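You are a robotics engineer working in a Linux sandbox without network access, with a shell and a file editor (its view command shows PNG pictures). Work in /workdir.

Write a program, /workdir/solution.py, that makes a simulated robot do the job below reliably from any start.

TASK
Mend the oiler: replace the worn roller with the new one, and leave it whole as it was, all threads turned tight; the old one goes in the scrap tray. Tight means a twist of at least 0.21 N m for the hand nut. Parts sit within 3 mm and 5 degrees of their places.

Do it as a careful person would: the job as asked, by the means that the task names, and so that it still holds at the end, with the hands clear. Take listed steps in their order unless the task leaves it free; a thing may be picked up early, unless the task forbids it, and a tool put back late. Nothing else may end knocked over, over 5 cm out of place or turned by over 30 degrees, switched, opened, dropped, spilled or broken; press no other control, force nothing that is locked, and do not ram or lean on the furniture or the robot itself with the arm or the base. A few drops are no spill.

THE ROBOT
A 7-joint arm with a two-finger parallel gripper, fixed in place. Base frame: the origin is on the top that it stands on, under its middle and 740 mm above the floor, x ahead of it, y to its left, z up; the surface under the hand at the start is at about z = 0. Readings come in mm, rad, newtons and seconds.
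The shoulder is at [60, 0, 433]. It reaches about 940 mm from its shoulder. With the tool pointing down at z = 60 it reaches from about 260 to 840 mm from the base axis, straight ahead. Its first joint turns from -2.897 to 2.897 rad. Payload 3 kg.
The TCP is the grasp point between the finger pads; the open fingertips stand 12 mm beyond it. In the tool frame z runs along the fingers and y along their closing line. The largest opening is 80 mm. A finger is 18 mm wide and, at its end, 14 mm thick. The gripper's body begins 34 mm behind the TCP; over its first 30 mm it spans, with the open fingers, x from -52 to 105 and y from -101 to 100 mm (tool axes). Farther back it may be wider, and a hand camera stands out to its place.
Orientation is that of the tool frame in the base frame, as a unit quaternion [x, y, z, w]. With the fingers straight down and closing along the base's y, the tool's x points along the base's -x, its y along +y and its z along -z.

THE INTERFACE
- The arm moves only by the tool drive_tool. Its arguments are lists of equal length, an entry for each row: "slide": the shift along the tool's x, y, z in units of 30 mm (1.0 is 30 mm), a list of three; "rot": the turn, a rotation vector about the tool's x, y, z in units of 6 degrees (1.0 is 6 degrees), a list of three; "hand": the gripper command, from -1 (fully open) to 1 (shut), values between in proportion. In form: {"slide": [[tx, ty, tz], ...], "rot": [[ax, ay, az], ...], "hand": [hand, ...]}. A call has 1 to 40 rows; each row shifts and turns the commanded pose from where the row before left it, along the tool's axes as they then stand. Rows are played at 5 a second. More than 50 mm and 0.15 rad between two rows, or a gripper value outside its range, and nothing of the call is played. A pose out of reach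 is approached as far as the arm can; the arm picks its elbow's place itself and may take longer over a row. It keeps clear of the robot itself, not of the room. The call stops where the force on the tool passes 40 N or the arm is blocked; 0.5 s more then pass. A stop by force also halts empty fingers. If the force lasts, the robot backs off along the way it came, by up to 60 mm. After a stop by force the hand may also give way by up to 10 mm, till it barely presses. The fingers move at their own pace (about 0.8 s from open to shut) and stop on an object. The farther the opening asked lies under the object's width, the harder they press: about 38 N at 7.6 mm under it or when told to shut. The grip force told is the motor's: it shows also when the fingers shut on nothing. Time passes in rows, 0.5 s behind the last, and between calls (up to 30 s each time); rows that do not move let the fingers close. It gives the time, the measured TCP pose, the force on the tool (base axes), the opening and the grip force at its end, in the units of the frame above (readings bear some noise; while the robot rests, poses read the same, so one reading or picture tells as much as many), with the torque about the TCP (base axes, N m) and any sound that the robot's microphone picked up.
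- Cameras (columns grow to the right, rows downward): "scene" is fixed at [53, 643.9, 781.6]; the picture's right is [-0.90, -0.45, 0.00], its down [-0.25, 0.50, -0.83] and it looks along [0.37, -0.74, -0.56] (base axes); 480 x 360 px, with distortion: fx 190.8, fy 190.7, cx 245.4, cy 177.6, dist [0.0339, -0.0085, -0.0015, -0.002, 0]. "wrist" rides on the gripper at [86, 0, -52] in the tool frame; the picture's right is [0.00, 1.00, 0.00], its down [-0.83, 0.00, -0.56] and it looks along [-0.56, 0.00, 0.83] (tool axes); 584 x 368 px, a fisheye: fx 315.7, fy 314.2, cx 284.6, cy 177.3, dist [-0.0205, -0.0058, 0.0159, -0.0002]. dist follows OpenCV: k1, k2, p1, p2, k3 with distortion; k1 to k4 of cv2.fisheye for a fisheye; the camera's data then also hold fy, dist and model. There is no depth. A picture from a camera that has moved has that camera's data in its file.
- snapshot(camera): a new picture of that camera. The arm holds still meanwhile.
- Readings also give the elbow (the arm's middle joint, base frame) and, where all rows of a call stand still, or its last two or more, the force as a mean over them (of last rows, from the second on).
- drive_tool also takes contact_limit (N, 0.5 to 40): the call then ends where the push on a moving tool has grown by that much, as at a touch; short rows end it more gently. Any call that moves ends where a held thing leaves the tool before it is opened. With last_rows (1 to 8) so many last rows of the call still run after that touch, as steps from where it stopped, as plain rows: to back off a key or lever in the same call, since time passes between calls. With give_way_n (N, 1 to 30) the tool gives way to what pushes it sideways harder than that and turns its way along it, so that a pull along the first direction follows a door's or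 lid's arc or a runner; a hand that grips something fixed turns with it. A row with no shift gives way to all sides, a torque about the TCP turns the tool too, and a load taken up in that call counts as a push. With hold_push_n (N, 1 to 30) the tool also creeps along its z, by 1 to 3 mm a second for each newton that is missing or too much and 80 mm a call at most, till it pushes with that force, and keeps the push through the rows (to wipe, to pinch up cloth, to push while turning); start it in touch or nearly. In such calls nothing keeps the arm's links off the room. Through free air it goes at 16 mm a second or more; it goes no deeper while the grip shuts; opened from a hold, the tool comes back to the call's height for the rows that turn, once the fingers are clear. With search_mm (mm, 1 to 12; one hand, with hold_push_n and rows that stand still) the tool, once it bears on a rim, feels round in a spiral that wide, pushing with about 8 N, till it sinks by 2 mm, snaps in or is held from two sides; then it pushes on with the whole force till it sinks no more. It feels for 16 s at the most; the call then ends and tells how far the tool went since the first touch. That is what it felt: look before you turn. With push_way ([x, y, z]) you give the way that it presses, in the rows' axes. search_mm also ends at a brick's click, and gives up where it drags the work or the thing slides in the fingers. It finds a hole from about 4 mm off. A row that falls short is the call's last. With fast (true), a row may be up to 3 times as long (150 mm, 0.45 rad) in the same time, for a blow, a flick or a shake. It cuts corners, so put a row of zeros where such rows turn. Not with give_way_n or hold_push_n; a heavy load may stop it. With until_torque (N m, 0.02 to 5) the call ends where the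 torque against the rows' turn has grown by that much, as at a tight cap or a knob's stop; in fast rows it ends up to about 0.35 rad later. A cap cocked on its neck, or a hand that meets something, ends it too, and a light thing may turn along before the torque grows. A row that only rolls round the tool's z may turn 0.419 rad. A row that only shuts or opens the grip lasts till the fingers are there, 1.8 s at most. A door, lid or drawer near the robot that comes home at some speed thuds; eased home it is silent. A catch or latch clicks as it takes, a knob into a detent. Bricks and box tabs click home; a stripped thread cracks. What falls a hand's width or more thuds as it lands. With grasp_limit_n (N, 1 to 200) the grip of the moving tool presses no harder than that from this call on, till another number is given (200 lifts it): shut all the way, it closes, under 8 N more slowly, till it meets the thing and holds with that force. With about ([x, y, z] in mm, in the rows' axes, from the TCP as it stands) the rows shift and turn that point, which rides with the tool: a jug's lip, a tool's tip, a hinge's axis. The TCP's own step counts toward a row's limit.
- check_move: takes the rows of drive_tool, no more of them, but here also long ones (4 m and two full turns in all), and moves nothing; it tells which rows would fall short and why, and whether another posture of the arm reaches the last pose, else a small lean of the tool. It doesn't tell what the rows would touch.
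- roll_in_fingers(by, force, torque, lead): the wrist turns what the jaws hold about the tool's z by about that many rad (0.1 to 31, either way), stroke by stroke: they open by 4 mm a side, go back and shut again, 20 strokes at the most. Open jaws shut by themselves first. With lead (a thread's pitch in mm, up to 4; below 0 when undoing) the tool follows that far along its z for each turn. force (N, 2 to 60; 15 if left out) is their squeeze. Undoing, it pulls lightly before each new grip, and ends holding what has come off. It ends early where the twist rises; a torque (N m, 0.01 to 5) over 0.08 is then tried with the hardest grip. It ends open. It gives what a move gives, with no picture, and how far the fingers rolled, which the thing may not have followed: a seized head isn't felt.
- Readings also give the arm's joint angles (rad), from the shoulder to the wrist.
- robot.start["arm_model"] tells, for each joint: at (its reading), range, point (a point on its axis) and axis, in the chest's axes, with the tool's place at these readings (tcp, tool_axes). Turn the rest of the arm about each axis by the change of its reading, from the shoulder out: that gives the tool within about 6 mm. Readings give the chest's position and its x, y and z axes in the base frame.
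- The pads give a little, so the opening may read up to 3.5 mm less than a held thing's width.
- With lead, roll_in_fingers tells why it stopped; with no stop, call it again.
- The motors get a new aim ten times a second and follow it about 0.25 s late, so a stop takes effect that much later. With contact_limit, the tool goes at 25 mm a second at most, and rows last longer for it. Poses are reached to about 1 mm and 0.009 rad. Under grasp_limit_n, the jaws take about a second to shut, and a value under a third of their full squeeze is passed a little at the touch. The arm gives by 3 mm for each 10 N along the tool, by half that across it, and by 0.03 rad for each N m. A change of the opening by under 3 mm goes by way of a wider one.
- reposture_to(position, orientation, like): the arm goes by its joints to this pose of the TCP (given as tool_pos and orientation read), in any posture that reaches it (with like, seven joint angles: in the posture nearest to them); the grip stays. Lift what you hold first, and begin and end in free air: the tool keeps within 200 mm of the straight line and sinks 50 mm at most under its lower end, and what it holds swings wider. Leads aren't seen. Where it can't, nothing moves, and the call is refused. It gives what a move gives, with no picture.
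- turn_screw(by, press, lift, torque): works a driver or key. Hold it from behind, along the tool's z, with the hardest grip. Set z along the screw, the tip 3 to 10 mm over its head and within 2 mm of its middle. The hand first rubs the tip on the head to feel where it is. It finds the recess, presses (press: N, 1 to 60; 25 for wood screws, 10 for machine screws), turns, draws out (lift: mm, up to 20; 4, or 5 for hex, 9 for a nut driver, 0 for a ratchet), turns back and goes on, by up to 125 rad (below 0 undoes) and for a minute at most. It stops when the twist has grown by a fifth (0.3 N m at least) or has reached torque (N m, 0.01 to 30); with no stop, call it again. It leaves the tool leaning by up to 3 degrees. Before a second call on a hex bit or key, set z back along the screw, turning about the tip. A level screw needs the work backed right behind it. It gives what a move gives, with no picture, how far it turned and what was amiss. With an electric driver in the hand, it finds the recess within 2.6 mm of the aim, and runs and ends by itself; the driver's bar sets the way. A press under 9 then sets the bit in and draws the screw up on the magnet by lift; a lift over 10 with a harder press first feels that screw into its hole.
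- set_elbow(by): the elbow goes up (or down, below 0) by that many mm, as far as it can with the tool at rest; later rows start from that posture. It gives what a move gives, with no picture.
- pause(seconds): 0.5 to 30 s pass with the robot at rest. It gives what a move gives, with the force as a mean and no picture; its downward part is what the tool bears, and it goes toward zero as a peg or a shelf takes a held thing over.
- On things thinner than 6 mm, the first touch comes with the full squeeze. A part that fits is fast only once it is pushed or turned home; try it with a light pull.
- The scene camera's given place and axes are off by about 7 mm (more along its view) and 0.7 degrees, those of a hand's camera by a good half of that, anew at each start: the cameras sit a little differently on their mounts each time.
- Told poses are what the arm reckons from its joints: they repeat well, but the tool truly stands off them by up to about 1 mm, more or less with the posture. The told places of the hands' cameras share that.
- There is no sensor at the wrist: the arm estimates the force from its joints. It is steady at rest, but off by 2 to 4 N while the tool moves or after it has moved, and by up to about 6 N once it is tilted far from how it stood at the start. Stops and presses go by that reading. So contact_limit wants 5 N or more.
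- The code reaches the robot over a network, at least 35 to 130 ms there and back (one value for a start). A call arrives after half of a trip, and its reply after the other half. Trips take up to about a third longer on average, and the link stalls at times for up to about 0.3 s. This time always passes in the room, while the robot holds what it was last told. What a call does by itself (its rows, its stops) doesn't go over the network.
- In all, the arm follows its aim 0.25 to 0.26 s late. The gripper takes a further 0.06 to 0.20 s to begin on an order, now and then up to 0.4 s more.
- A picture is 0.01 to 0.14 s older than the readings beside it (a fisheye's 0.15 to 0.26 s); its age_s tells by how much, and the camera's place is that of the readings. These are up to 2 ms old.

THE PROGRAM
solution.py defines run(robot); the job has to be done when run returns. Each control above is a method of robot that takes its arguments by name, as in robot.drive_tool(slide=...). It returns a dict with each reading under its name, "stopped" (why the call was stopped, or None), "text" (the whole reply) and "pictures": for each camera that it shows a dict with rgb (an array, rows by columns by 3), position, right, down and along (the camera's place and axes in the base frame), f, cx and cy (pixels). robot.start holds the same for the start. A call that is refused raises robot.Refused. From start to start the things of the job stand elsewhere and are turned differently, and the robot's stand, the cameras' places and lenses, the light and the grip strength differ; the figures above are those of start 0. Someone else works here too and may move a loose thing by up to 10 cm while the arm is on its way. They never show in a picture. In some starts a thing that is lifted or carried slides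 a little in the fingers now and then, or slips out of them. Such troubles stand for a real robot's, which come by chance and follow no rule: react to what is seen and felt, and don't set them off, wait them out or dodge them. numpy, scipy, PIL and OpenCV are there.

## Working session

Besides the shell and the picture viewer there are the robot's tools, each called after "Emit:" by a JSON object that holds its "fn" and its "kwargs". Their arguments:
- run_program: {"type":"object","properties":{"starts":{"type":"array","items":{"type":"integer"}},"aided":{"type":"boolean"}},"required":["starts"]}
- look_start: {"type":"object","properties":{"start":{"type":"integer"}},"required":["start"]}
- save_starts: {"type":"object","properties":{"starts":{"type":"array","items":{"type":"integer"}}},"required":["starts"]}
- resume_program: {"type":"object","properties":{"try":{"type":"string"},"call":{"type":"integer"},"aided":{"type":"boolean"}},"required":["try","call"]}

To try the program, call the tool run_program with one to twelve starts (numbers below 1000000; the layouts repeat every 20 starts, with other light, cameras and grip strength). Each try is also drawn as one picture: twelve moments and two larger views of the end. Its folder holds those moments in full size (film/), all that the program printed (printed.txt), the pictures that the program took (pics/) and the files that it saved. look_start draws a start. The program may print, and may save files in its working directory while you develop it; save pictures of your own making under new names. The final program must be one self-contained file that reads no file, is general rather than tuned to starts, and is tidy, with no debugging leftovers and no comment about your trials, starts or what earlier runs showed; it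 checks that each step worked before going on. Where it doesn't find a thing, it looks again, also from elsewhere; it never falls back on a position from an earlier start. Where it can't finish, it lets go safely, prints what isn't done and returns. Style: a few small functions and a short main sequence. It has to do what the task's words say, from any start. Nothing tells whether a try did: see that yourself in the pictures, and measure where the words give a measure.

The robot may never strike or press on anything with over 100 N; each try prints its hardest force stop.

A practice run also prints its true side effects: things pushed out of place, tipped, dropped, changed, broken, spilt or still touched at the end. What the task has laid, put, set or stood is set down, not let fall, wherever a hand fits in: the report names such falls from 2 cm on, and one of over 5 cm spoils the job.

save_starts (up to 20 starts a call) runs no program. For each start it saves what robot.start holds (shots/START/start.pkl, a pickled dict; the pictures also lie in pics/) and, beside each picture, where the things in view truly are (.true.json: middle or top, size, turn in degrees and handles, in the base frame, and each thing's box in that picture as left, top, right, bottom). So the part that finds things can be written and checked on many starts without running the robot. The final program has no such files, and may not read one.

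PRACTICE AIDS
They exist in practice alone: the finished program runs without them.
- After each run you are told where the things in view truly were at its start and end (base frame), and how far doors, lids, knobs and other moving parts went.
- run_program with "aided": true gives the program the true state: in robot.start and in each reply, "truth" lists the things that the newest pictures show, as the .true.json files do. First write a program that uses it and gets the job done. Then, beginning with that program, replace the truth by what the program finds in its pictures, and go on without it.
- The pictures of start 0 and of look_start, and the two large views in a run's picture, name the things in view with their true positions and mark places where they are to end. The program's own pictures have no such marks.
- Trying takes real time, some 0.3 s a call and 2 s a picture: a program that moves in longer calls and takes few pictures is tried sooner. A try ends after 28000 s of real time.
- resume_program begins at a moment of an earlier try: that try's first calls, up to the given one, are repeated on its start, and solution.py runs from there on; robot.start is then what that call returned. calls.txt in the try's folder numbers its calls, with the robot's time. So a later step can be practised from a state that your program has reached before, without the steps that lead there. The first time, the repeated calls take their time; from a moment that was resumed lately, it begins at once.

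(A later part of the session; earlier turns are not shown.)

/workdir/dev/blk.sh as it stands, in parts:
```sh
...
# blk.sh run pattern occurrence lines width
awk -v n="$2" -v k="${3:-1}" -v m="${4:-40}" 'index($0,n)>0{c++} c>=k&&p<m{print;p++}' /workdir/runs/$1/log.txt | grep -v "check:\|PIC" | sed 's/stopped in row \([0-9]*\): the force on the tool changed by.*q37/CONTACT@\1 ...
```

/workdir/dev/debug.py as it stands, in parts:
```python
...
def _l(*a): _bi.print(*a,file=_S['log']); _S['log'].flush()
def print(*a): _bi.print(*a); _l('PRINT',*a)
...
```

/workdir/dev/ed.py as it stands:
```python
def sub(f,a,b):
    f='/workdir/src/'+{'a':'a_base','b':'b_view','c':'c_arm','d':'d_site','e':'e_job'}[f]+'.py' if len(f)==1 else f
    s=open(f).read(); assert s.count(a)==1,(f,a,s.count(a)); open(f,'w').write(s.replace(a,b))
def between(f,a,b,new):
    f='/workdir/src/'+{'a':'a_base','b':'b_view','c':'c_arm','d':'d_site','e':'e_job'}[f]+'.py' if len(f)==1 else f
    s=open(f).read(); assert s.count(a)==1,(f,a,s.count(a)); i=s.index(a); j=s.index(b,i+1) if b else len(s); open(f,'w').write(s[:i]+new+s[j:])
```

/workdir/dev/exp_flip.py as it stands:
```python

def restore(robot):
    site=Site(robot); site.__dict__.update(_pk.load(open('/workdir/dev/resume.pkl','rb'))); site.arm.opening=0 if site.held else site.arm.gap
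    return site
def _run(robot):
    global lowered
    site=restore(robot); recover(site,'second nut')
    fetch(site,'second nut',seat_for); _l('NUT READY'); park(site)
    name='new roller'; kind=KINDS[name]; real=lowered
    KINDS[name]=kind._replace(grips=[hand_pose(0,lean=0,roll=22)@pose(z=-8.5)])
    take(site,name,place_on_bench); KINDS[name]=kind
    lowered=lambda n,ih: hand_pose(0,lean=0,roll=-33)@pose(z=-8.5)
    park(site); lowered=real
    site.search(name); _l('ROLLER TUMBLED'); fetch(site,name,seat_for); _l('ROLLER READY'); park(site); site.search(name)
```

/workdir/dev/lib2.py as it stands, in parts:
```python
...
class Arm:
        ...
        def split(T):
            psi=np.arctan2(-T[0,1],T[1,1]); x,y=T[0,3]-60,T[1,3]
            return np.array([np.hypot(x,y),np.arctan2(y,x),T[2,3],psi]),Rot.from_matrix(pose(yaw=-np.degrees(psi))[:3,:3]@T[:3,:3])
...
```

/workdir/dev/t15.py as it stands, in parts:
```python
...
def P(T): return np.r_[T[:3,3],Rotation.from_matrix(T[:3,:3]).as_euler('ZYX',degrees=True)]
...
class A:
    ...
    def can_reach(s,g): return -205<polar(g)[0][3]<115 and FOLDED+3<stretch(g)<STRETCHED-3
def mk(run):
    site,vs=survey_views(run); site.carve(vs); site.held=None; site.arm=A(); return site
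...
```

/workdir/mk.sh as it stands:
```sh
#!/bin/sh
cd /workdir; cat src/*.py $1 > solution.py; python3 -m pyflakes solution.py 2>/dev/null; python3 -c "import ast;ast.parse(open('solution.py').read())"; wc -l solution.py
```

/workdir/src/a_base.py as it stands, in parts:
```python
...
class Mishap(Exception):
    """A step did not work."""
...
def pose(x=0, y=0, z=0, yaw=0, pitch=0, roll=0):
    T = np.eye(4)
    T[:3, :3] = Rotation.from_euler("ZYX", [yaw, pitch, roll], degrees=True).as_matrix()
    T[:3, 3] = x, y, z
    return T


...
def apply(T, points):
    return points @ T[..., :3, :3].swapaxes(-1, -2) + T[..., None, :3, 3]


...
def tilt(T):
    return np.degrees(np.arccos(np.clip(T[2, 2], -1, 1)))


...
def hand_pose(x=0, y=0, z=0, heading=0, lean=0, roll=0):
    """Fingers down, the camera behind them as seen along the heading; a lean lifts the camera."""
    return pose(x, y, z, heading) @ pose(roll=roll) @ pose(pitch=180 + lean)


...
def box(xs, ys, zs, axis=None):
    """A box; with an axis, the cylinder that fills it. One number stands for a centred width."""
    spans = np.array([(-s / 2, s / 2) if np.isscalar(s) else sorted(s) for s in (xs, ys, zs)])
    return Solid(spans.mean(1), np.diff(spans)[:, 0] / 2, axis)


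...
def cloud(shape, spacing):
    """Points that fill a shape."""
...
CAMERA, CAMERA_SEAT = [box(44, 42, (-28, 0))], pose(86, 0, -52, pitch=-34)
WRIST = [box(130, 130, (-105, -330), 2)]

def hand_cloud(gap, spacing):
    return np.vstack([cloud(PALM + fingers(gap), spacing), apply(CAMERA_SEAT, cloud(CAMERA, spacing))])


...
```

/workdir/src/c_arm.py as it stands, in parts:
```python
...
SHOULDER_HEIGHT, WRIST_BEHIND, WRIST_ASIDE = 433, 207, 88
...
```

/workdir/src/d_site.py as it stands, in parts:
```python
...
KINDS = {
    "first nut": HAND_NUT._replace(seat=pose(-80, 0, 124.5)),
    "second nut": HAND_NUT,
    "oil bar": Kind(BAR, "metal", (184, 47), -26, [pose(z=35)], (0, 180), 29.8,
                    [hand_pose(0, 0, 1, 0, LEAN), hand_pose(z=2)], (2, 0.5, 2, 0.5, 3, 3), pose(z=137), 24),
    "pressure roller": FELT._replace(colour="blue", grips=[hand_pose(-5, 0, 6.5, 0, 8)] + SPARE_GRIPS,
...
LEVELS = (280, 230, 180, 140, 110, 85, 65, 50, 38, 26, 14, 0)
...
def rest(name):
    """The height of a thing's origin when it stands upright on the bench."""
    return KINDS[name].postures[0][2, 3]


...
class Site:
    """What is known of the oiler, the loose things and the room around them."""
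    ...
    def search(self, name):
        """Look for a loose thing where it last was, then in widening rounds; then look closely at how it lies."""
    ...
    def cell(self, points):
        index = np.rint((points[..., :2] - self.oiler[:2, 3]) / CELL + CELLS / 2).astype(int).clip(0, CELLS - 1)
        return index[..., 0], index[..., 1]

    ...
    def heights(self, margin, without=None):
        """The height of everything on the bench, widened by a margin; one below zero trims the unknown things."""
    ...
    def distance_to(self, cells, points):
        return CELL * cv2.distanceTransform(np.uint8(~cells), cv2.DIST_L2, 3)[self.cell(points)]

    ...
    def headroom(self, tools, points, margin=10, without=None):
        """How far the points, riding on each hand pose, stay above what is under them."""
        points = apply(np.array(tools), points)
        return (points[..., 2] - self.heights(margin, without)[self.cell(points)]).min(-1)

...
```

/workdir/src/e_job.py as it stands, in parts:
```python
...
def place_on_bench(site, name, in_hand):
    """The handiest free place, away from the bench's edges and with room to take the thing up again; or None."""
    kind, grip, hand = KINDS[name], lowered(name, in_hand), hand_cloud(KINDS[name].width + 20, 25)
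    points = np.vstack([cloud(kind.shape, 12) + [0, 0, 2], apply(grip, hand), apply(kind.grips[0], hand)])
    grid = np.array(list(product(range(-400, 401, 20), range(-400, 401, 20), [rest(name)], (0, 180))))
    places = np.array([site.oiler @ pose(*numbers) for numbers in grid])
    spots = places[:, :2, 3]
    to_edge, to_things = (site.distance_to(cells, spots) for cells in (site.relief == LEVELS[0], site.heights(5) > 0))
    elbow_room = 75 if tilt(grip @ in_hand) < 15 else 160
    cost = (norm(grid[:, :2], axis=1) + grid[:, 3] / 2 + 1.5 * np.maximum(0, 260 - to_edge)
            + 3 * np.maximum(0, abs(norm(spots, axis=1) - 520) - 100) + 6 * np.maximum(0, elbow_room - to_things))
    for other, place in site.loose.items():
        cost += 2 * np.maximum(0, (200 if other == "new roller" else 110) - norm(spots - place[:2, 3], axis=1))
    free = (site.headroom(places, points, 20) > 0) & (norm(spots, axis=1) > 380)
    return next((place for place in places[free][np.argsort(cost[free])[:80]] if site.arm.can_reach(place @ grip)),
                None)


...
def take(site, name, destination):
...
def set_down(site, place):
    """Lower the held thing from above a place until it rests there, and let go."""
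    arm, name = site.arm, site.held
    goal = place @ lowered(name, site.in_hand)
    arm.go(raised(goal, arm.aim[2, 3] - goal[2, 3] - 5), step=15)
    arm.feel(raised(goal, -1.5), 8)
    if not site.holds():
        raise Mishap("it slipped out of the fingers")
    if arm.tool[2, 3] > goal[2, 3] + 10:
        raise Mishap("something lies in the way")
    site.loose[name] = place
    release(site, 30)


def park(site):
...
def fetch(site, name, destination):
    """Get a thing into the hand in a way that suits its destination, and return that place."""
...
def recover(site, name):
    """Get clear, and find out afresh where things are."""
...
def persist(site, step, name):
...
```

View /workdir/runs/018_start7/film.png

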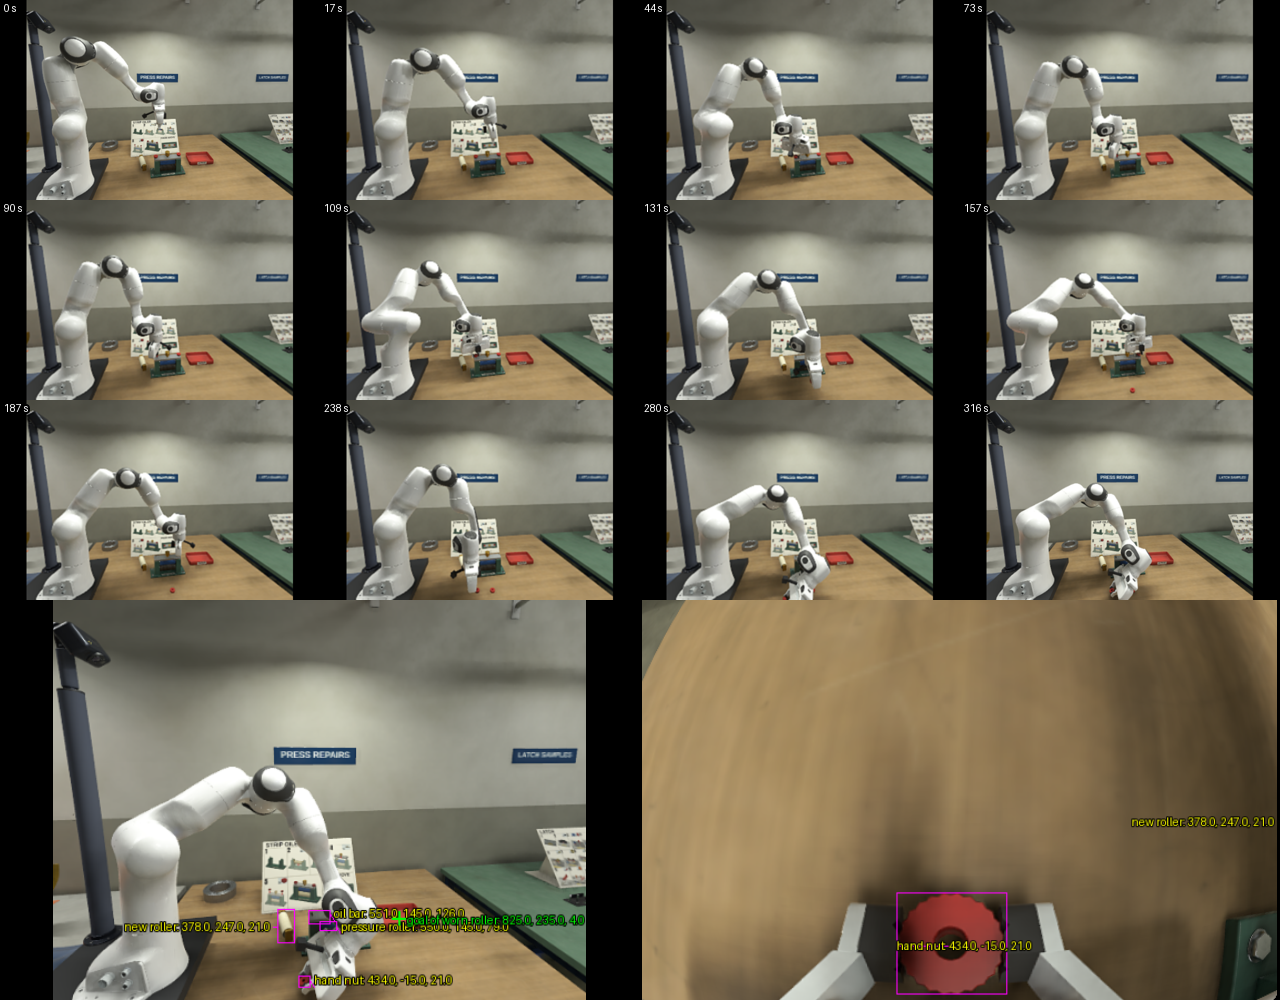

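```bash
cd /workdir/dev && cat > e13.py <<'EOF'
from ed import *
sub('e',"    points = np.vstack([cloud(kind.shape, 12) + [0, 0, 2], apply(grip, hand), apply(kind.grips[0], hand)])\n",
"""    wrist = cloud(FOREARM, 30) + (grip @ pose(z=-WRIST_BEHIND))[:3, 3]
    points = np.vstack([cloud(kind.shape, 12) + [0, 0, 2], apply(grip, hand), apply(kind.grips[0], hand), wrist])
""")
sub('a',"WRIST = [box(130, 130, (-105, -330), 2)]","WRIST, FOREARM = [box(130, 130, (-105, -330), 2)], [box(280, 280, (-55, -54), 2)]")
sub('e',"""        raise Mishap("something lies in the way")""","""        site.relief[site.cell(place[:3, 3])] = LEVELS[-3]
        raise Mishap("something lies in the way")""")
EOF
python3 e13.py && python3 t15.py 2>&1 | grep -v Gimbal | cut -c1-150 | head -28; cat > t19.py <<'EOF'
from t15 import *
for run in sorted(glob.glob('/workdir/runs/01[56]_*')):
    run=run.split('/')[-1]; site=mk(run); row=[]
    for name in ('first nut','second nut','oil bar','pressure roller'):
        site.seated.remove(name); pl=place_on_bench(site,name,inv(KINDS[name].grips[0]))
        site.loose[name]=pl; row.append(P(inv(site.oiler)@pl)[[0,1,3]].round().astype(int).tolist())
    print(run,row)
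EOF
python3 t19.py; cd ..; ./mk.sh "dev/debug.py dev/exp_flip.py"
```

```text
--- tumbles 016_start7
first nut at [  80. -130.] tilt 180 grip [ -0.   0. -25.] seat False low [180.     0.01  51.67] -> tilt 103 0.6
first nut at [-100. -180.] tilt 90 grip [180.   0. -25.] seat False low [ 0.   -0.   50.56] -> tilt 14 0.4
first nut at [  20. -160.] tilt 0 grip [ 0.  0. -0.] seat True low [ 0.  0. -0.] -> tilt 0 0.4
first nut at [  80. -130.] tilt 90 grip [ 0.  0. -0.] seat False low [ -0.02  -0.   -28.17] -> tilt 62 0.4
first nut at [-140. -200.] tilt 90 grip [180.   0. -25.] seat False low [ 0.    0.   50.56] -> tilt 14 0.5
first nut at [  20. -160.] tilt 0 grip [ 0.  0. -0.] seat True low [-0.  0. -0.] -> tilt 0 0.4
pressure roller at [  80. -130.] tilt 89 grip [  0. -22. -10.] seat False low [ 0.02 34.5  -5.15] -> tilt 33 1.1
pressure roller at [ 140.15 -181.99] tilt 69 grip [ 0. 22. -0.] seat False low [  0.   -35.61  -0.  ] -> tilt 11 1.5
pressure roller at [-160. -220.] tilt 0 grip [-0.  0.  8.] seat True low [-0.  0.  8.] -> tilt 0 0.4
--- tumbles 016_start18
first nut at [  80. -130.] tilt 180 grip [ -0.   0. -25.] seat False low [180.     0.01  51.67] -> tilt 103 0.4
first nut at [ -20. -160.] tilt 90 grip [180.   0. -25.] seat False low [ 0.    0.   50.56] -> tilt 14 0.4
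first nut at [  20. -160.] tilt 0 grip [-0.  0. -0.] seat True low [ 0.  0. -0.] -> tilt 0 0.4
first nut at [  80. -130.] tilt 90 grip [-0.  0. -0.] seat False low [ -0.01  -0.   -29.08] -> tilt 61 0.5
first nut at [ 160. -180.] tilt 90 grip [180.   0. -25.] seat False low [ 0.    0.   50.56] -> tilt 14 0.6
first nut at [  20. -160.] tilt 0 grip [-0.  0. -0.] seat True low [ 0.  0. -0.] -> tilt 0 0.4
pressure roller at [  80. -130.] tilt 89 grip [  0. -12.  -0.] seat False low [ 0.02 34.99  0.  ] -> tilt 42 0.9
pressure roller at [ 160. -180.] tilt 69 grip [-0. 22. -0.] seat False low [  0.   -35.61  -0.  ] -> tilt 11 1.8
pressure roller at [ 180. -140.] tilt 0 grip [-0.  0.  8.] seat True low [-0.  0.  8.] -> tilt 0 0.5
--- tumbles 016_start12
first nut at [  80. -130.] tilt 180 grip [ -0.   0. -25.] seat False low [180.    -0.01  51.66] -> tilt 103 0.4
first nut at [-140. -200.] tilt 90 grip [180.   0. -25.] seat False low [ 0.    0.   50.56] -> tilt 14 0.4
first nut at [-100. -200.] tilt 0 grip [ 0.  0. -0.] seat True low [-0.  0. -0.] -> tilt 0 0.3
first nut at [  80. -130.] tilt 90 grip [ 0.  0. -0.] seat False low [  0.02  -0.   -29.1 ] -> tilt 61 0.3
first nut at [-260. -120.] tilt 90 grip [-0.  0. 44.] seat False low [ -0.    -0.   -27.88] -> tilt 18 0.4
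first nut at [-260. -120.] tilt 0 grip [-0.  0. -0.] seat True low [ 0.  0. -0.] -> tilt 0 0.3
pressure roller at [  80. -130.] tilt 89 grip [180.  22.  12.] seat False low [ -0.02 -34.53   6.18] -> tilt 33 1.1
015_start0 [[160, -120, 0], [20, -160, 0], [240, -60, 0], [-240, 160, 0]]
015_start1 [[0, -160, 0], [-100, -160, 0], [120, -120, 0], [-260, 200, 0]]
015_start11 [[200, 80, 0], [120, 160, 0], [240, 0, 0], [300, 120, 0]]
015_start13 [[-200, 0, 0], [-280, 80, 0], [-140, 120, 180], [-300, 180, 0]]
015_start14 [[160, -100, 0], [0, -160, 0], [120, -200, 0], [260, -60, 0]]
015_start19 [[-200, -20, 0], [0, -160, 0], [-140, -160, 0], [-260, 60, 0]]
015_start3 [[0, -160, 0], [-140, -140, 0], [-160, 100, 180], [120, -160, 0]]
015_start4 [[-200, 60, 0], [120, -160, 0], [-280, 120, 0], [180, -80, 0]]
015_start5 [[-20, -160, 0], [100, -160, 0], [180, -100, 0], [-120, -200, 180]]
015_start7 [[0, -160, 0], [-140, -140, 0], [120, -120, 0], [-100, -200, 180]]
015_start8 [[-160, -100, 0], [0, -160, 0], [-120, -200, 0], [-220, -20, 0]]
015_start9 [[40, 160, 0], [140, 140, 0], [220, 200, 0], [180, 80, 180]]
016_start0 [[160, -120, 0], [20, -160, 0], [240, -60, 0], [-240, 160, 0]]
016_start10 [[180, 100, 0], [40, 160, 0], [120, -120, 0], [140, 200, 0]]
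016_start11 [[200, 80, 0], [120, 160, 0], [240, 0, 0], [300, 120, 0]]
016_start12 [[-200, -40, 0], [-140, -140, 0], [-280, -120, 0], [0, -140, 0]]
016_start15 [[-200, 40, 0], [0, -160, 0], [-120, -120, 180], [-260, 120, 0]]
016_start16 [[60, -160, 0], [-200, 80, 0], [140, -100, 0], [160, -200, 180]]
016_start17 [[160, -100, 0], [0, -160, 0], [120, -200, 0], [260, -60, 0]]
016_start18 [[20, -160, 0], [120, -160, 0], [200, -100, 0], [-80, -200, 0]]
016_start19 [[-200, -20, 0], [0, -160, 0], [-140, -160, 0], [-260, 60, 0]]
016_start2 [[20, 160, 0], [-140, 140, 0], [140, 120, 0], [-400, -240, 0]]
016_start6 [[0, -160, 0], [100, -160, 0], [-120, -120, 180], [180, -100, 0]]
016_start7 [[0, -160, 0], [-140, -140, 0], [120, -120, 0], [-100, -200, 180]]
1270 solution.py
```

Emit:
{"fn": "resume_program", "kwargs": {"try": "runs/016_start7", "call": 131, "aided": true}}

```text
start 7: the program crashed; ended at 286 s after 24 calls; force stops 0; side effects: oil felt is still touched; picture: runs/019_start7/film.png
truly, at the start (base frame, mm): new roller middle [378.0, 247.0, 21.0], turned 102.0 degrees; pressure roller middle [550.0, 145.0, 79.0], turned 0.0 degrees; oil bar middle [550.0, 145.0, 126.0], turned 0.0 degrees; hand nut middle [470.0, 145.0, 122.0], turned 0.0 degrees; hand nut middle [630.0, 145.0, 122.0], turned 0.0 degrees; worn roller middle [550.0, 145.0, 37.0], turned 0.0 degrees; scrap tray top [825.0, 235.0, 4.0], turned -3.0 degrees; leaflet middle [489.0, 454.0, 133.0], turned 0.0 degrees
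truly, at the end (base frame, mm): new roller middle [731.0, -35.0, 36.0], turned 0.0 degrees; pressure roller middle [550.0, 145.0, 79.0], turned 0.0 degrees; oil bar middle [550.0, 145.0, 126.0], turned 0.0 degrees; hand nut middle [550.0, -15.0, 8.0], turned 13.0 degrees; hand nut middle [409.0, 5.0, 8.0], turned 92.0 degrees; worn roller middle [550.0, 145.0, 37.0], turned 0.0 degrees; pawl middle [569.0, -130.0, 14.0], turned 1.0 degrees; scrap tray middle [825.0, 235.0, 18.0], turned -3.0 degrees
Traceback (most recent call last):
  File "solution.py", line 1254, in run
    try: _run(_Spy(robot))
         ~~~~^^^^^^^^^^^^^
  File "solution.py", line 1269, in _run
    park(site); lowered=real
    ~~~~^^^^^^
  File "solution.py", line 1225, in g
    try: r=f(site,*a,**k)
           ~^^^^^^^^^^^^^
  File "solution.py", line 915, in park
    set_down(site, place)
    ~~~~~~~~^^^^^^^^^^^^^
  File "solution.py", line 904, in set_down
    raise Mishap("something lies in the way")
<run_path>.Mishap: something lies in the way
```

```bash
cd /workdir && grep -v "check:\|PIC" runs/019_start7/log.txt | sed 's/stopped in row \([0-9]*\): the force on the tool changed by.*q37/CONTACT@\1 q37/; s/  */ /g; s/q37 [^ ]* [^ ]*//' | cut -c1-200 | head -70; ls runs | tail -3
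```

```text
== recover ['second nut'] real 9
 243.1 #1 drive n25 25 [428.5, -14.8, 174.9] F [-1.4, -0.8, -0.2] Tz -0.07 gap 27.1 39.2  
NUT READY
== park [] real 14
 246.3 #4 drive n9 [410.6, 4.7, 70.0] F [-0.4, 0.4, 0.1] Tz -0.08 gap 27.1 39.3  
 locate NUT [412.92 5.12 65.98 -0.11 -0.69 0.04] moved [ 2.33 0.41 -0.01 -0.19 -0.92 0. ] q 0.88
 INHAND second nut [ 2.33 0.41 1.49 -0.19 -0.92 0. ] oil [-137.01 -140.11 65.95 -0.2 -0.69 -0.01] truth [([550.0, -15.0, 8.0], 13.0, 0), ([412.0, 5.0, 63.0], 92.0, 0)]
 248.0 #6 drive n2 [407.9, 5.5, 64.2] F [-0.1, 0.6, 0.3] Tz 0.11 gap 27.1 39.1  
 251.6 #7 drive n14 8 [407.5, 5.7, 14.3] F [0.4, 0.4, 1.2] Tz -0.16 gap 27.1 39.1 CONTACT@14  
 252.6 #8 drive n1 [407.5, 5.7, 14.2] F [0.7, 0.5, 0.4] Tz -0.11 gap 47.0 0.1  
 255.2 #9 drive n10 15 [407.6, 5.1, 44.1] F [0.4, 0.2, 0.0] Tz -0.32 gap 47.0 0.0  
== take ['new roller'] real 31
 261.1 #12 drive n22 [407.6, 253.6, 98.8] F [-0.2, 0.0, 1.2] Tz -0.26 gap 47.0 0.1  
 262.4 #13 drive n1 [407.8, 253.8, 98.8] F [0.4, 0.3, 1.8] Tz -0.17 gap 50.2 0.0  
 locate ROLLER [378.49 247.25 21.12 102.08 -0.08 0.07] moved [-0.52 -0.96 0.27 0.11 -0.17 -0.09] q 0.85
 263.9 #15 drive n2 [407.2, 253.6, 93.5] F [0.6, -0.5, 1.0] Tz -0.05 gap 50.2 0.1  
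 268.2 #16 drive n18 10 [381.2, 247.7, 29.1] F [1.4, 1.1, 2.0] Tz -0.06 gap 50.2 0.0  
 269.7 #17 drive n1 [381.4, 247.7, 29.1] F [0.5, 0.9, 6.1] Tz -0.05 gap 39.3 38.7  
 272.9 #18 drive n13 20 [381.5, 247.7, 74.2] F [0.5, 0.5, -3.3] Tz -0.11 gap 39.3 38.8  
 locate ROLLER [378.7 246.94 66.67 102.22 -0.57 0.64] moved [-0.28 0.18 0.72 0.85 -0.66 0.07] q 0.71
 INHAND new roller [-0.13 -0.26 0.36 0.82 -0.67 -0.11] oil [-170.86 101.77 66.45 102.13 -0.53 0.64] truth [([379.0, 247.0, 66.0], 102.0, 0)]
== park [] real 52
 281.8 #21 drive n33 [729.4, -30.2, 82.0] F [0.0, -0.6, -2.3] Tz 0.01 gap 39.3 39.2  
 locate ROLLER [729.08 -34.31 73.92 0.43 0.43 -54.67] moved [-0.17 1.33 -0.5 -0.49 0.53 0.39] q 0.8
 INHAND new roller [-38.22 0.95 -1.47 -21.23 25.6 5.22] oil [ 179.08 -180.03 73.97 0.35 0.43 -54.71] truth [([729.0, -35.0, 75.0], 0.0, 55)]
 283.4 #23 drive n2 [729.5, -29.4, 76.8] F [0.6, -0.2, -1.3] Tz -0.12 gap 39.3 38.3  
 285.7 #24 drive n14 8 [730.8, -29.8, 43.5] F [-0.2, -0.4, -3.8] Tz 0.17 gap 39.3 38.9 stopped in row 9: the arm was blocked (forearm on something outside); the commanded pose i  
!! MISHAP in park : something lies in the way
Traceback (most recent call last):
 File "solution.py", line 1254, in run
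 try: _run(_Spy(robot))
 ~~~~^^^^^^^^^^^^^
 File "solution.py", line 1269, in _run
 park(site); lowered=real
 ~~~~^^^^^^
 File "solution.py", line 1225, in g
 try: r=f(site,*a,**k)
 ~^^^^^^^^^^^^^
 File "solution.py", line 915, in park
 set_down(site, place)
 ~~~~~~~~^^^^^^^^^^^^^
 File "solution.py", line 904, in set_down
 raise Mishap("something lies in the way")
<run_path>.Mishap: something lies in the way

017_start0
018_start7
019_start7
```

View /workdir/runs/019_start7/film.png

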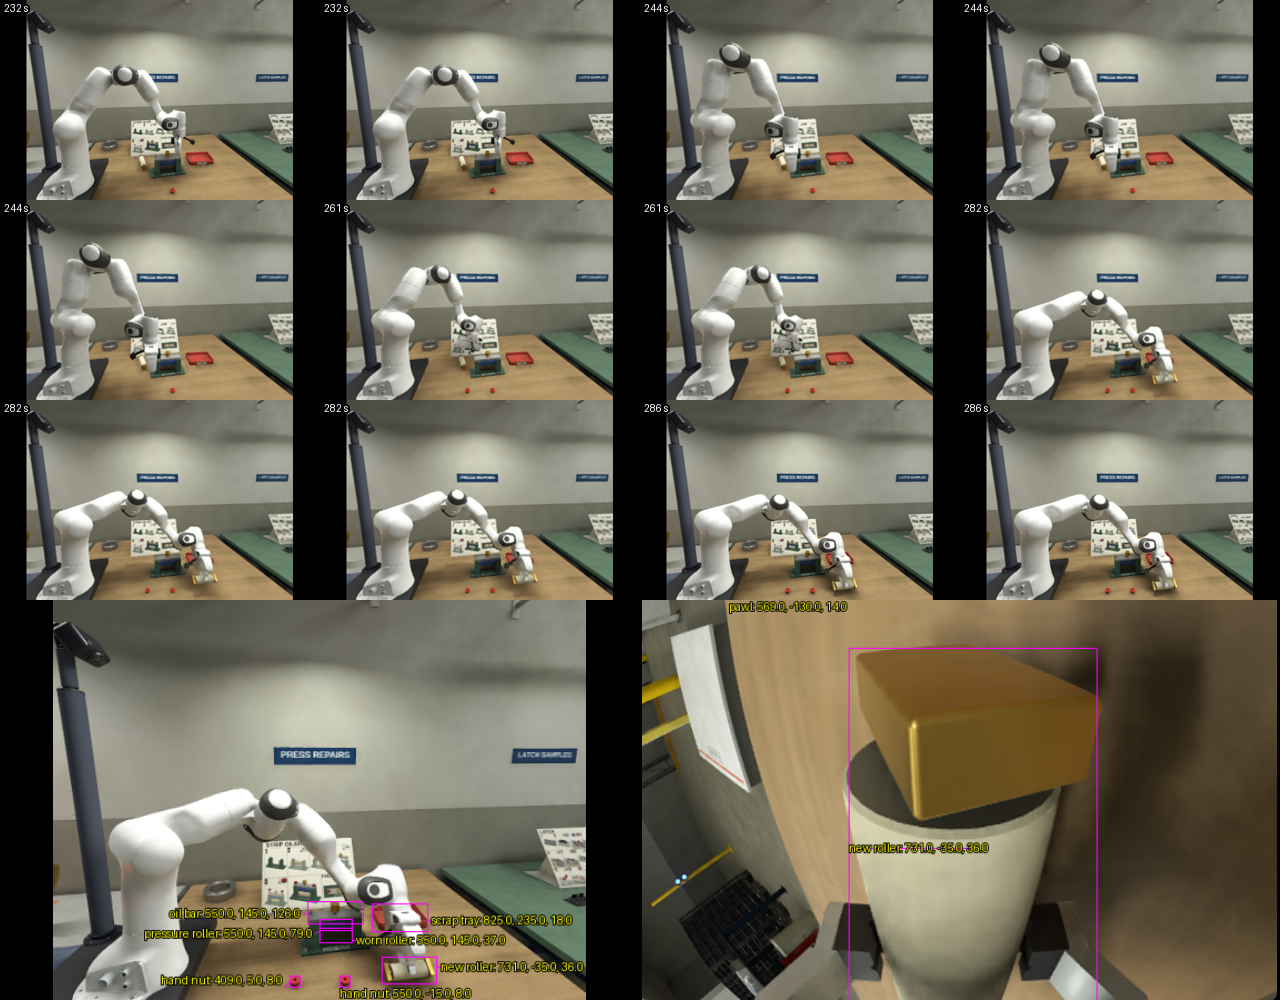

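```bash
cd /workdir/dev && grep -l "blocked" ../runs/*/log.txt; cat > e14.py <<'EOF'
from ed import *
between('e','def place_on_bench','# ---------------------------------------------------------------- taking','''def drawbacks(site, places, grip, tumbled):
    """How unhandy places are: far from the oiler, hard to reach, near an edge, or hemmed in."""
    def lack(amount, wanted):
        return np.maximum(0, wanted - amount)

    spots, wrists = places[:, :2, 3], (places @ grip @ pose(z=-WRIST_BEHIND))[:, :2, 3]
    cost = norm(spots - site.oiler[:2, 3], axis=1) + 3 * lack(100, abs(norm(spots, axis=1) - 520))
    cost += 1.5 * lack(site.distance_to(site.relief == LEVELS[0], spots), 260)
    cost += 6 * lack(site.distance_to(site.heights(5) > 0, spots), 160 if tumbled else 75)
    cost += 6 * lack(norm(wrists - site.oiler[:2, 3], axis=1), 320 if tumbled else 0)
    return cost + sum(2 * lack(norm(spots - place[:2, 3], axis=1), 200 if name == "new roller" else 110)
                      for name, place in site.loose.items())


def place_on_bench(site, name, in_hand):
    """The handiest free place with room to take the thing up again; or None."""
    kind, grip, hand = KINDS[name], lowered(name, in_hand), hand_cloud(KINDS[name].width + 20, 25)
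    wrist = cloud(FOREARM, 30) + (grip @ pose(z=-WRIST_BEHIND))[:3, 3]
    points = np.vstack([cloud(kind.shape, 12) + [0, 0, 2], apply(grip, hand), apply(kind.grips[0], hand), wrist])
    grid = np.array(list(product(range(-400, 401, 20), range(-400, 401, 20), [rest(name)], (0, 180))))
    places = np.array([site.oiler @ pose(*numbers) for numbers in grid])
    cost = drawbacks(site, places, grip, tumbled=tilt(grip @ in_hand) > 5 or tilt(grip) < 148) + grid[:, 3] / 2
    free = (site.headroom(places, points, 20) > 0) & (norm(places[:, :2, 3], axis=1) > 380)
    return next((place for place in places[free][np.argsort(cost[free])[:80]] if site.arm.can_reach(place @ grip)),
                None)


''')
EOF
python3 e14.py && python3 t15.py 2>&1 | grep -v Gimbal | cut -c1-150 | head -28
cat > exp_flip.py <<'EOF'

def restore(robot):
    site=Site(robot); site.__dict__.update(_pk.load(open('/workdir/dev/resume.pkl','rb'))); site.arm.opening=0 if site.held else site.arm.gap
    return site
def forced(site,name,grip,low):
    global lowered
    kind=KINDS[name]; real=lowered
    KINDS[name]=kind._replace(grips=[grip]); take(site,name,place_on_bench); KINDS[name]=kind
    lowered=lambda n,ih: low
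    park(site); lowered=real; site.search(name); _l('TUMBLED',name)
def ready(site,name):
    fetch(site,name,seat_for); _l('READY',name); park(site); site.search(name)
def _run(robot):
    site=restore(robot); recover(site,'second nut')
    if site.held: park(site)
    forced(site,'new roller',hand_pose(0,lean=0,roll=22)@pose(z=-8.5),hand_pose(0,lean=0,roll=-33)@pose(z=-8.5))
    persist(site,ready,'new roller')
    forced(site,'first nut',hand_pose(z=5.5,lean=-25),hand_pose(z=4,lean=48))
    persist(site,ready,'first nut'); persist(site,ready,'second nut')
EOF
cd ..; ./mk.sh "dev/debug.py dev/exp_flip.py"
```

```text
../runs/018_start7/log.txt
../runs/019_start7/log.txt
--- tumbles 016_start7
first nut at [  80. -130.] tilt 180 grip [ -0.   0. -25.] seat False low [180.     0.01  51.67] -> tilt 103 0.6
first nut at [-100. -180.] tilt 90 grip [180.   0. -25.] seat False low [ 0.   -0.   50.56] -> tilt 14 0.6
first nut at [-120. -200.] tilt 0 grip [-0.  0. -0.] seat True low [ 0.  0. -0.] -> tilt 0 0.4
first nut at [  80. -130.] tilt 90 grip [ 0.  0. -0.] seat False low [ -0.02  -0.   -28.17] -> tilt 62 0.5
first nut at [-140. -200.] tilt 90 grip [180.   0. -25.] seat False low [ 0.    0.   50.56] -> tilt 14 0.6
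first nut at [-120. -200.] tilt 0 grip [-0.  0. -0.] seat True low [ 0.  0. -0.] -> tilt 0 0.4
pressure roller at [  80. -130.] tilt 89 grip [  0. -22. -10.] seat False low [ 0.02 34.5  -5.15] -> tilt 33 1.3
pressure roller at [ 200.15 -181.99] tilt 69 grip [ 0. 22. -0.] seat False low [  0.   -35.61  -0.  ] -> tilt 11 1.6
pressure roller at [ 240. -160.] tilt 0 grip [-0.  0.  8.] seat True low [-0.  0.  8.] -> tilt 0 0.5
--- tumbles 016_start18
first nut at [  80. -130.] tilt 180 grip [ -0.   0. -25.] seat False low [180.     0.01  51.67] -> tilt 103 0.6
first nut at [  80. -160.] tilt 90 grip [180.   0. -25.] seat False low [ 0.    0.   50.56] -> tilt 14 0.5
first nut at [ 100. -160.] tilt 0 grip [-0.  0. -0.] seat True low [ 0.  0. -0.] -> tilt 0 0.5
first nut at [  80. -130.] tilt 90 grip [-0.  0. -0.] seat False low [ -0.01  -0.   -29.08] -> tilt 61 0.5
first nut at [ 140. -180.] tilt 90 grip [180.   0. -25.] seat False low [ 0.    0.   50.56] -> tilt 14 0.5
first nut at [ 100. -160.] tilt 0 grip [-0.  0. -0.] seat True low [ 0.  0. -0.] -> tilt 0 0.4
pressure roller at [  80. -130.] tilt 89 grip [  0. -12.  -0.] seat False low [ 0.02 34.99  0.  ] -> tilt 42 1.0
pressure roller at [ 240. -180.] tilt 69 grip [-0. 22. -0.] seat False low [  0.   -35.61  -0.  ] -> tilt 11 1.8
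pressure roller at [ 260. -140.] tilt 0 grip [-0.  0.  8.] seat True low [-0.  0.  8.] -> tilt 0 0.5
--- tumbles 016_start12
first nut at [  80. -130.] tilt 180 grip [ -0.   0. -25.] seat False low [180.    -0.01  51.66] -> tilt 103 0.5
first nut at [-400. -200.] tilt 90 grip [180.   0. -25.] seat False low [ 0.    0.   50.56] -> tilt 14 0.4
first nut at [-400. -180.] tilt 0 grip [ 0.  0. -0.] seat True low [-0.  0. -0.] -> tilt 0 0.4
first nut at [  80. -130.] tilt 90 grip [ 0.  0. -0.] seat False low [  0.02  -0.   -29.1 ] -> tilt 61 0.5
first nut at [-260. -120.] tilt 90 grip [-0.  0. 44.] seat False low [ -0.    -0.   -27.88] -> tilt 18 0.7
first nut at [-260. -120.] tilt 0 grip [-0.  0. -0.] seat True low [ 0.  0. -0.] -> tilt 0 0.4
pressure roller at [  80. -130.] tilt 89 grip [180.  22.  12.] seat False low [ -0.02 -34.53   6.18] -> tilt 33 1.3
1283 solution.py
```

Emit:
{"fn": "resume_program", "kwargs": {"try": "runs/016_start7", "call": 131, "aided": true}}

```text
start 7: the program ran to its end; ended at 728 s after 274 calls; force stops 0; side effects: none; picture: runs/020_start7/film.png
truly, at the start (base frame, mm): new roller middle [378.0, 247.0, 21.0], turned 102.0 degrees; pressure roller middle [550.0, 145.0, 79.0], turned 0.0 degrees; oil bar middle [550.0, 145.0, 126.0], turned 0.0 degrees; hand nut middle [470.0, 145.0, 122.0], turned 0.0 degrees; hand nut middle [630.0, 145.0, 122.0], turned 0.0 degrees; worn roller middle [550.0, 145.0, 37.0], turned 0.0 degrees; scrap tray top [825.0, 235.0, 4.0], turned -3.0 degrees; leaflet middle [489.0, 454.0, 133.0], turned 0.0 degrees
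truly, at the end (base frame, mm): new roller middle [669.0, -15.0, 21.0], turned -180.0 degrees; pressure roller middle [550.0, 145.0, 79.0], turned 0.0 degrees; oil bar middle [550.0, 145.0, 126.0], turned 0.0 degrees; hand nut middle [510.0, -15.0, 8.0], turned -73.0 degrees; hand nut middle [389.0, 45.0, 8.0], turned 54.0 degrees; worn roller middle [550.0, 145.0, 37.0], turned 0.0 degrees; scrap tray top [825.0, 235.0, 4.0], turned -3.0 degrees; pawl middle [569.0, -130.0, 14.0], turned 1.0 degrees; leaflet middle [489.0, 454.0, 133.0], turned 0.0 degrees
The new roller: something lies in the way.
The new roller: the hand met something on its way down.
The new roller: the hand met something on its way down.
The new roller: the hand met something on its way down.
The new roller: the hand met something on its way down.
The new roller: it slipped out of the fingers.
The second nut: it slipped out of the fingers.
END real 640 cpu 85
```

```bash
cd /workdir && grep -v "check:\|PIC\|locate" runs/020_start7/log.txt | sed 's/stopped in row \([0-9]*\): the force on the tool changed by.*q37/CONTACT@\1 q37/; s/  */ /g; s/q37 [^ ]* [^ ]*//; s/; the commanded.*//' | grep "POSTURE\|MISHAP\|INHAND\|blocked\|CONTACT\|READY\|TUMBLED\|left the" | cut -c1-210
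```

```text
 INHAND second nut [ 1.71 0.31 1.31 0.1 -0.71 -0. ] oil [-138.11 -139.73 65.29 -0.2 -0.83 -0.06] truth [([550.0, -15.0, 8.0], 13.0, 0), ([411.0, 5.0, 63.0], 108.0, 0)]
 251.5 #6 drive n14 8 [408.4, 5.2, 14.4] F [0.6, 0.1, 1.5] Tz -0.09 gap 26.7 39.3 CONTACT@14  
 INHAND new roller [-0.41 -0.21 1.13 -0.52 -0.16 -0.06] oil [-171.5 101.49 67.35 102.09 -0.12 -0.3 ] truth [([378.0, 246.0, 66.0], 102.0, 0)]
 INHAND new roller [-38.43 -0.18 -0.61 -21.8 25.23 5.14] oil [ 221.21 -78.67 76.59 -179.46 -0.28 -55.27] truth [([771.0, 67.0, 76.0], -180.0, 56)]
 POSTURE new roller [770.7 63.94 18.73 0.23 0.13 65.89] 0.89 truth [([771.0, 63.0, 20.0], -180.0, 65)]
 POSTURE new roller [771.58 63.53 18.81 -0.11 -0.27 65.28] 0.88 truth [([771.0, 63.0, 20.0], -180.0, 65)]
TUMBLED new roller
 INHAND new roller [-37.99 0.61 -1.42 42.52 24.1 -9.95] oil [220.96 -81.62 65.76 -0.53 -0.51 65.08] truth [([771.0, 64.0, 65.0], -180.0, 65)]
 INHAND new roller [-37.99 -0.67 -0.44 40.68 23.56 -9.41] oil [-240.13 79.44 77.69 -179.74 -0.97 5.85] truth [([309.0, 225.0, 76.0], 0.0, 8)]
!! MISHAP in park : something lies in the way
 INHAND new roller [-38.31 -0.34 -1.31 41.64 23.93 -9.68] oil [219.92 -59.04 74.23 179.89 0.44 7.92] truth [([770.0, 87.0, 74.0], 0.0, 9)]
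 352.6 #60 drive n14 8 [769.9, 80.7, 30.6] F [1.8, 0.0, -1.6] Tz 0.08 gap 39.3 38.8 CONTACT@14  
 POSTURE new roller [769.67 84.76 20.69 0.77 -0.06 0.02] 0.83 truth [([770.0, 84.0, 21.0], 1.0, 0)]
 POSTURE new roller [769.81 84.14 20.52 0.9 -0.02 0.05] 0.89 truth [([770.0, 84.0, 21.0], 1.0, 0)]
 383.2 #76 drive n17 10 [800.1, 86.7, 50.2] F [0.3, 0.4, -1.7] Tz -0.1 gap 59.2 0.1 stopped in row 14: the arm was blocked (forearm on something outside)
!! MISHAP in take : the hand met something on its way down
 POSTURE new roller [769.72 84.92 20.37 0.93 0.05 -0.01] 0.87 truth [([770.0, 84.0, 21.0], 1.0, 0)]
 POSTURE new roller [770.05 84.1 20.49 0.83 -0.07 0.08] 0.91 truth [([770.0, 84.0, 21.0], 1.0, 0)]
 415.4 #92 drive n16 10 [799.8, 86.1, 49.4] F [1.1, 0.2, -0.7] Tz 0.01 gap 59.2 0.1 stopped in row 14: the arm was blocked (forearm on something outside)
!! MISHAP in take : the hand met something on its way down
 POSTURE new roller [769.84 84.75 20.25 0.83 -0.13 0. ] 0.87 truth [([770.0, 84.0, 21.0], 1.0, 0)]
 POSTURE new roller [769.84 84.46 20.73 0.91 0.22 0.1 ] 0.9 truth [([770.0, 84.0, 21.0], 1.0, 0)]
 447.7 #108 drive n16 10 [804.9, 86.0, 36.8] F [1.0, 0.3, -0.1] Tz 0.19 gap 59.2 0.1 stopped in row 15: the arm was blocked (forearm on something outside)
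!! MISHAP in take : the hand met something on its way down
 POSTURE new roller [769.91 84.31 20.56 0.84 -0.06 0.08] 0.85 truth [([770.0, 84.0, 21.0], 1.0, 0)]
 POSTURE new roller [769.63 84.13 20.64 0.91 0.02 0.16] 0.9 truth [([770.0, 84.0, 21.0], 1.0, 0)]
 481.1 #124 drive n16 10 [805.3, 85.2, 33.0] F [-0.1, 2.1, 0.8] Tz 0.03 gap 59.2 0.1 stopped in row 16: the arm was blocked
!! MISHAP in take : the hand met something on its way down
 POSTURE new roller [769.75 84.67 20.56 0.9 0.03 -0.03] 0.86 truth [([770.0, 84.0, 21.0], 1.0, 0)]
 POSTURE new roller [769.96 83.99 20.85 0.85 0.02 0.04] 0.92 truth [([770.0, 84.0, 21.0], 1.0, 0)]
 516.0 #141 drive n1 [805.9, 84.9, 29.8] F [-3.4, 0.3, -1.0] Tz 0.27 gap 39.7 39.1 stopped in row 1: the arm was blocked (forearm on something outside)
 518.3 #142 drive n12 20 [805.7, 85.3, 64.1] F [-0.4, 1.1, 0.2] Tz -0.22 gap 0.0 30.6 stopped in row 9: the held thing left the tool
!! MISHAP in take : it slipped out of the fingers
 POSTURE new roller [775.12 85.34 20.44 2.12 -0. 0.06] 0.86 truth [([775.0, 84.0, 21.0], 2.0, 0)]
 POSTURE new roller [775.51 85.12 20.96 2.12 -0.04 -0.01] 0.91 truth [([775.0, 84.0, 21.0], 2.0, 0)]
 INHAND new roller [ 0.23 0.26 -0.96 0.15 -0.07 0.55] oil [ 225.41 -60.74 65.12 -177.51 0.06 0.08] truth [([776.0, 85.0, 66.0], 2.0, 0)]
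READY new roller
 INHAND new roller [ 0.67 0.42 -0.72 0.27 0.18 0.15] oil [ 120.36 -159.44 76.09 -0.14 0.52 0.06] truth [([670.0, -14.0, 76.0], -180.0, 1)]
 POSTURE new roller [669.58 -13.66 20.2 0.12 0.22 0.15] 0.84 truth [([669.0, -15.0, 21.0], -180.0, 0)]
 POSTURE new roller [669.55 -13.94 20.91 0.13 0.09 -0.03] 0.9 truth [([669.0, -15.0, 21.0], -180.0, 0)]
 INHAND first nut [-1.91 0.26 0.54 0.03 4.15 -0.08] oil [ -2.17 -161.92 56.24 44.97 4.1 -0.18] truth [([550.0, -15.0, 53.0], 13.0, 0), ([410.0, 5.0, 8.0], 108.0, 0)]
 INHAND first nut [-4.89 0.45 2.68 0.22 29.24 -0.14] oil [ -85. -198.95 71.86 -0.24 77.03 0.15] truth [([462.0, -54.0, 67.0], -65.0, 73), ([410.0, 5.0, 8.0], 108.0, 0)]
 604.9 #196 drive n14 8 [469.7, -54.8, 16.9] F [0.5, -2.5, 3.5] Tz -0.43 gap 27.1 38.7 CONTACT@14  
 POSTURE first nut [442.6 -52.3 10.76 38.44 -0.04 0.1 ] 0.92 truth [([443.0, -53.0, 8.0], -33.0, 0), ([410.0, 5.0, 8.0], 108.0, 0)]
 POSTURE first nut [442.3 -52.77 10.94 39.79 -0.07 -0.02] 0.87 truth [([443.0, -53.0, 8.0], -33.0, 0), ([410.0, 5.0, 8.0], 108.0, 0)]
TUMBLED first nut
 INHAND first nut [ 0.91 0.29 -0.94 -0.54 -0.11 0.08] oil [-108. -197.46 54.69 40.13 -0.23 -0.51] truth [([442.0, -53.0, 52.0], -33.0, 0), ([410.0, 5.0, 8.0], 108.0, 0)]
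READY first nut
 INHAND first nut [ 0.57 0.62 -0.74 -0.44 -1.39 0.09] oil [ -39.8 -159.62 65.76 0.11 -1.28 -0.14] truth [([510.0, -15.0, 63.0], -73.0, 0), ([410.0, 5.0, 8.0], 108.0, 0)]
 POSTURE first nut [509.53 -14.66 10.68 42.38 0.04 -0.02] 0.92 truth [([510.0, -15.0, 8.0], -73.0, 0), ([410.0, 5.0, 8.0], 108.0, 0)]
 POSTURE first nut [509.42 -14.21 10.99 41.95 0.15 -0.02] 0.86 truth [([510.0, -15.0, 8.0], -73.0, 0), ([410.0, 5.0, 8.0], 108.0, 0)]
 INHAND second nut [ 1.1 0.54 -0.42 0.24 -0.97 0.16] oil [-139.64 -138.79 54.75 0.19 -0.87 0.19] truth [([510.0, -15.0, 8.0], -73.0, 0), ([410.0, 6.0, 52.0], 108.0, 0)]
READY second nut
!! MISHAP in park : it slipped out of the fingers
 POSTURE second nut [399.43 35.51 10.55 52.79 -0.02 -0.02] 0.91 truth [([510.0, -15.0, 8.0], -73.0, 0), ([400.0, 35.0, 8.0], 107.0, 0)]
 POSTURE second nut [399.66 35.68 10.64 52.85 0. -0.03] 0.9 truth [([510.0, -15.0, 8.0], -73.0, 0), ([400.0, 35.0, 8.0], 107.0, 0)]
 INHAND second nut [ 0.24 0.48 0.03 0. -1.43 -0.2 ] oil [-150.02 -109.45 55.28 53.05 -1.35 -0.13] truth [([510.0, -15.0, 8.0], -73.0, 0), ([400.0, 35.0, 52.0], 107.0, 0)]
READY second nut
 INHAND second nut [ 0.14 0.51 -0.12 -0.07 -0.77 -0.19] oil [-160.69 -100.34 65.62 0.17 0.83 0.23] truth [([510.0, -15.0, 8.0], -73.0, 0), ([389.0, 44.0, 63.0], 55.0, 2)]
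 717.5 #266 drive n14 8 [389.7, 45.6, 15.9] F [0.6, 0.2, 1.7] Tz -0.08 gap 26.9 39.0 CONTACT@14  
 POSTURE second nut [388.78 45.9 10.62 51.71 0.12 0.01] 0.9 truth [([510.0, -15.0, 8.0], -73.0, 0), ([389.0, 45.0, 8.0], 54.0, 0)]
 POSTURE second nut [389. 45.97 10.95 50.69 0.02 -0.09] 0.89 truth [([510.0, -15.0, 8.0], -73.0, 0), ([389.0, 45.0, 8.0], 54.0, 0)]
```

```bash
cd /workdir && grep -h "blocked" runs/01[89]_start7/log.txt runs/020_start7/log.txt | sed 's/stopped in.*q37/q37/' | cut -c1-150; grep -B3 -m1 "lies in the way" runs/020_start7/log.txt | cut -c1-250; python3 - <<'EOF'
import glob,re,numpy as np
for f in sorted(glob.glob('runs/016*/log.txt')):
    q=[(float(m[1]),float(m[0])) for m in re.findall(r'\[[-\d.]+, [-\d.]+, ([-\d.]+)\] F.*q37 ([-\d.]+)',open(f).read())]
    q=np.array(q); lo=q[q[:,1]<70,0]; print(f[5:-8],np.round(np.percentile(lo,[0,25,50,75,100]),2),end=' | ')
EOF
python3 -c "
import pickle,glob
s=pickle.load(open(glob.glob('/workdir/shots/*/start.pkl')[0],'rb')); print(s['arm_model'], s['elbow'], s['joint angles'])"
```

```text
 315.7 #51 drive n14 8 [435.9, -14.5, 24.8] F [0.2, -1.3, 2.4] Tz -0.17 gap 26.7 38.9 q37 -0.567 -0.428 
 285.7 #24 drive n14 8 [730.8, -29.8, 43.5] F [-0.2, -0.4, -3.8] Tz 0.17 gap 39.3 38.9 q37 -0.764 0.094 
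 383.2 #76 drive n17 10 [800.1, 86.7, 50.2] F [0.3, 0.4, -1.7] Tz -0.1 gap 59.2 0.1 q37 -0.04 -2.819 
 415.4 #92 drive n16 10 [799.8, 86.1, 49.4] F [1.1, 0.2, -0.7] Tz 0.01 gap 59.2 0.1 q37 -0.04 -2.866 
 447.7 #108 drive n16 10 [804.9, 86.0, 36.8] F [1.0, 0.3, -0.1] Tz 0.19 gap 59.2 0.1 q37 -0.061 -2.95 
 481.1 #124 drive n16 10 [805.3, 85.2, 33.0] F [-0.1, 2.1, 0.8] Tz 0.03 gap 59.2 0.1 q37 -0.08 -3.067 
 516.0 #141 drive n1 [805.9, 84.9, 29.8] F [-3.4, 0.3, -1.0] Tz 0.27 gap 39.7 39.1 q37 -0.105 -3.154 
       INHAND new roller [-37.99  -0.67  -0.44  40.68  23.56  -9.41] oil [-240.13   79.44   77.69 -179.74   -0.97    5.85] truth [([309.0, 225.0, 76.0], 0.0, 8)]
 331.1 #45 drive n2 [309.2, 220.1, 79.4] F [-0.6, -1.0, -4.3] Tz -0.07 gap 39.3 38.7   q37 0.838 -3.445 
 332.9 #46 drive n14 8 [309.4, 220.6, 56.6] F [0.9, 0.7, -4.4] Tz -0.02 gap 39.3 39.1  OUT q37 0.651 -3.203 
!! MISHAP in park : something lies in the way
016_start0 [-0.33 -0.21 -0.04  0.03  0.52] | 016_start10 [-0.24 -0.12 -0.07 -0.03  0.  ] | 016_start11 [-0.87 -0.21 -0.06  0.03  2.3 ] | 016_start12 [-0.72 -0.42  0.16  0.38  0.71] | 016_start15 [-0.81 -0.74 -0.67 -0.56 -0.1 ] | 016_start16 [-0.3  -0.24 -0.19 -0.02  0.1 ] | 016_start17 [-0.72 -0.67 -0.62 -0.57 -0.44] | 016_start18 [-0.37 -0.26 -0.21 -0.16  0.1 ] | 016_start19 [-0.52 -0.39 -0.13 -0.03  0.16] | 016_start2 [-0.94 -0.48 -0.19 -0.01  0.13] | 016_start6 [-0.74 -0.65 -0.56 -0.48 -0.25] | 016_start7 [-0.58 -0.37 -0.21 -0.04  0.05] | {'at': [-1.46712, -0.29147, -0.00244, 2.47907, -0.0014, 0.9547, -1.47096], 'range': [[-2.86234, 2.86234], [-1.72788, 1.72788], [-2.86234, 2.86234], [0.10472, 3.03687], [-2.86234, 2.86234], [-0.57596, 3.12414], [-3.64774, 2.07694]], 'point': [[60.0, 0.0, 0.0], [60.0, 0.0, 0.0], [50.6, 90.3, 302.7], [58.6, 11.7, 326.4],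 [95.2, -347.4, 171.6], [95.2, -347.4, 171.6], [104.1, -434.9, 64.5]], 'axis': [[0.0, 0.0, 1.0], [0.9946, 0.1035, 0.0], [-0.0297, 0.2858, 0.9578], [0.9949, 0.1011, 0.0007], [0.0829, -0.8114, -0.5785], [0.9948, 0.102, -0.0005], [-0.0006, 0.0008, -1.0]], 'slides': [False, False, False, False, False, False, False], 'tcp': [104.1, -434.8, -35.5], 'tool_axes': [[-1.0, -0.0024, 0.0006], [-0.0024, 1.0, 0.0008], [-0.0006, 0.0008, -1.0]]} [59.1, 12.0, 759.1] [-1.468, -0.291, -0.002, 2.478, -0.002, 0.955, -1.471]
```

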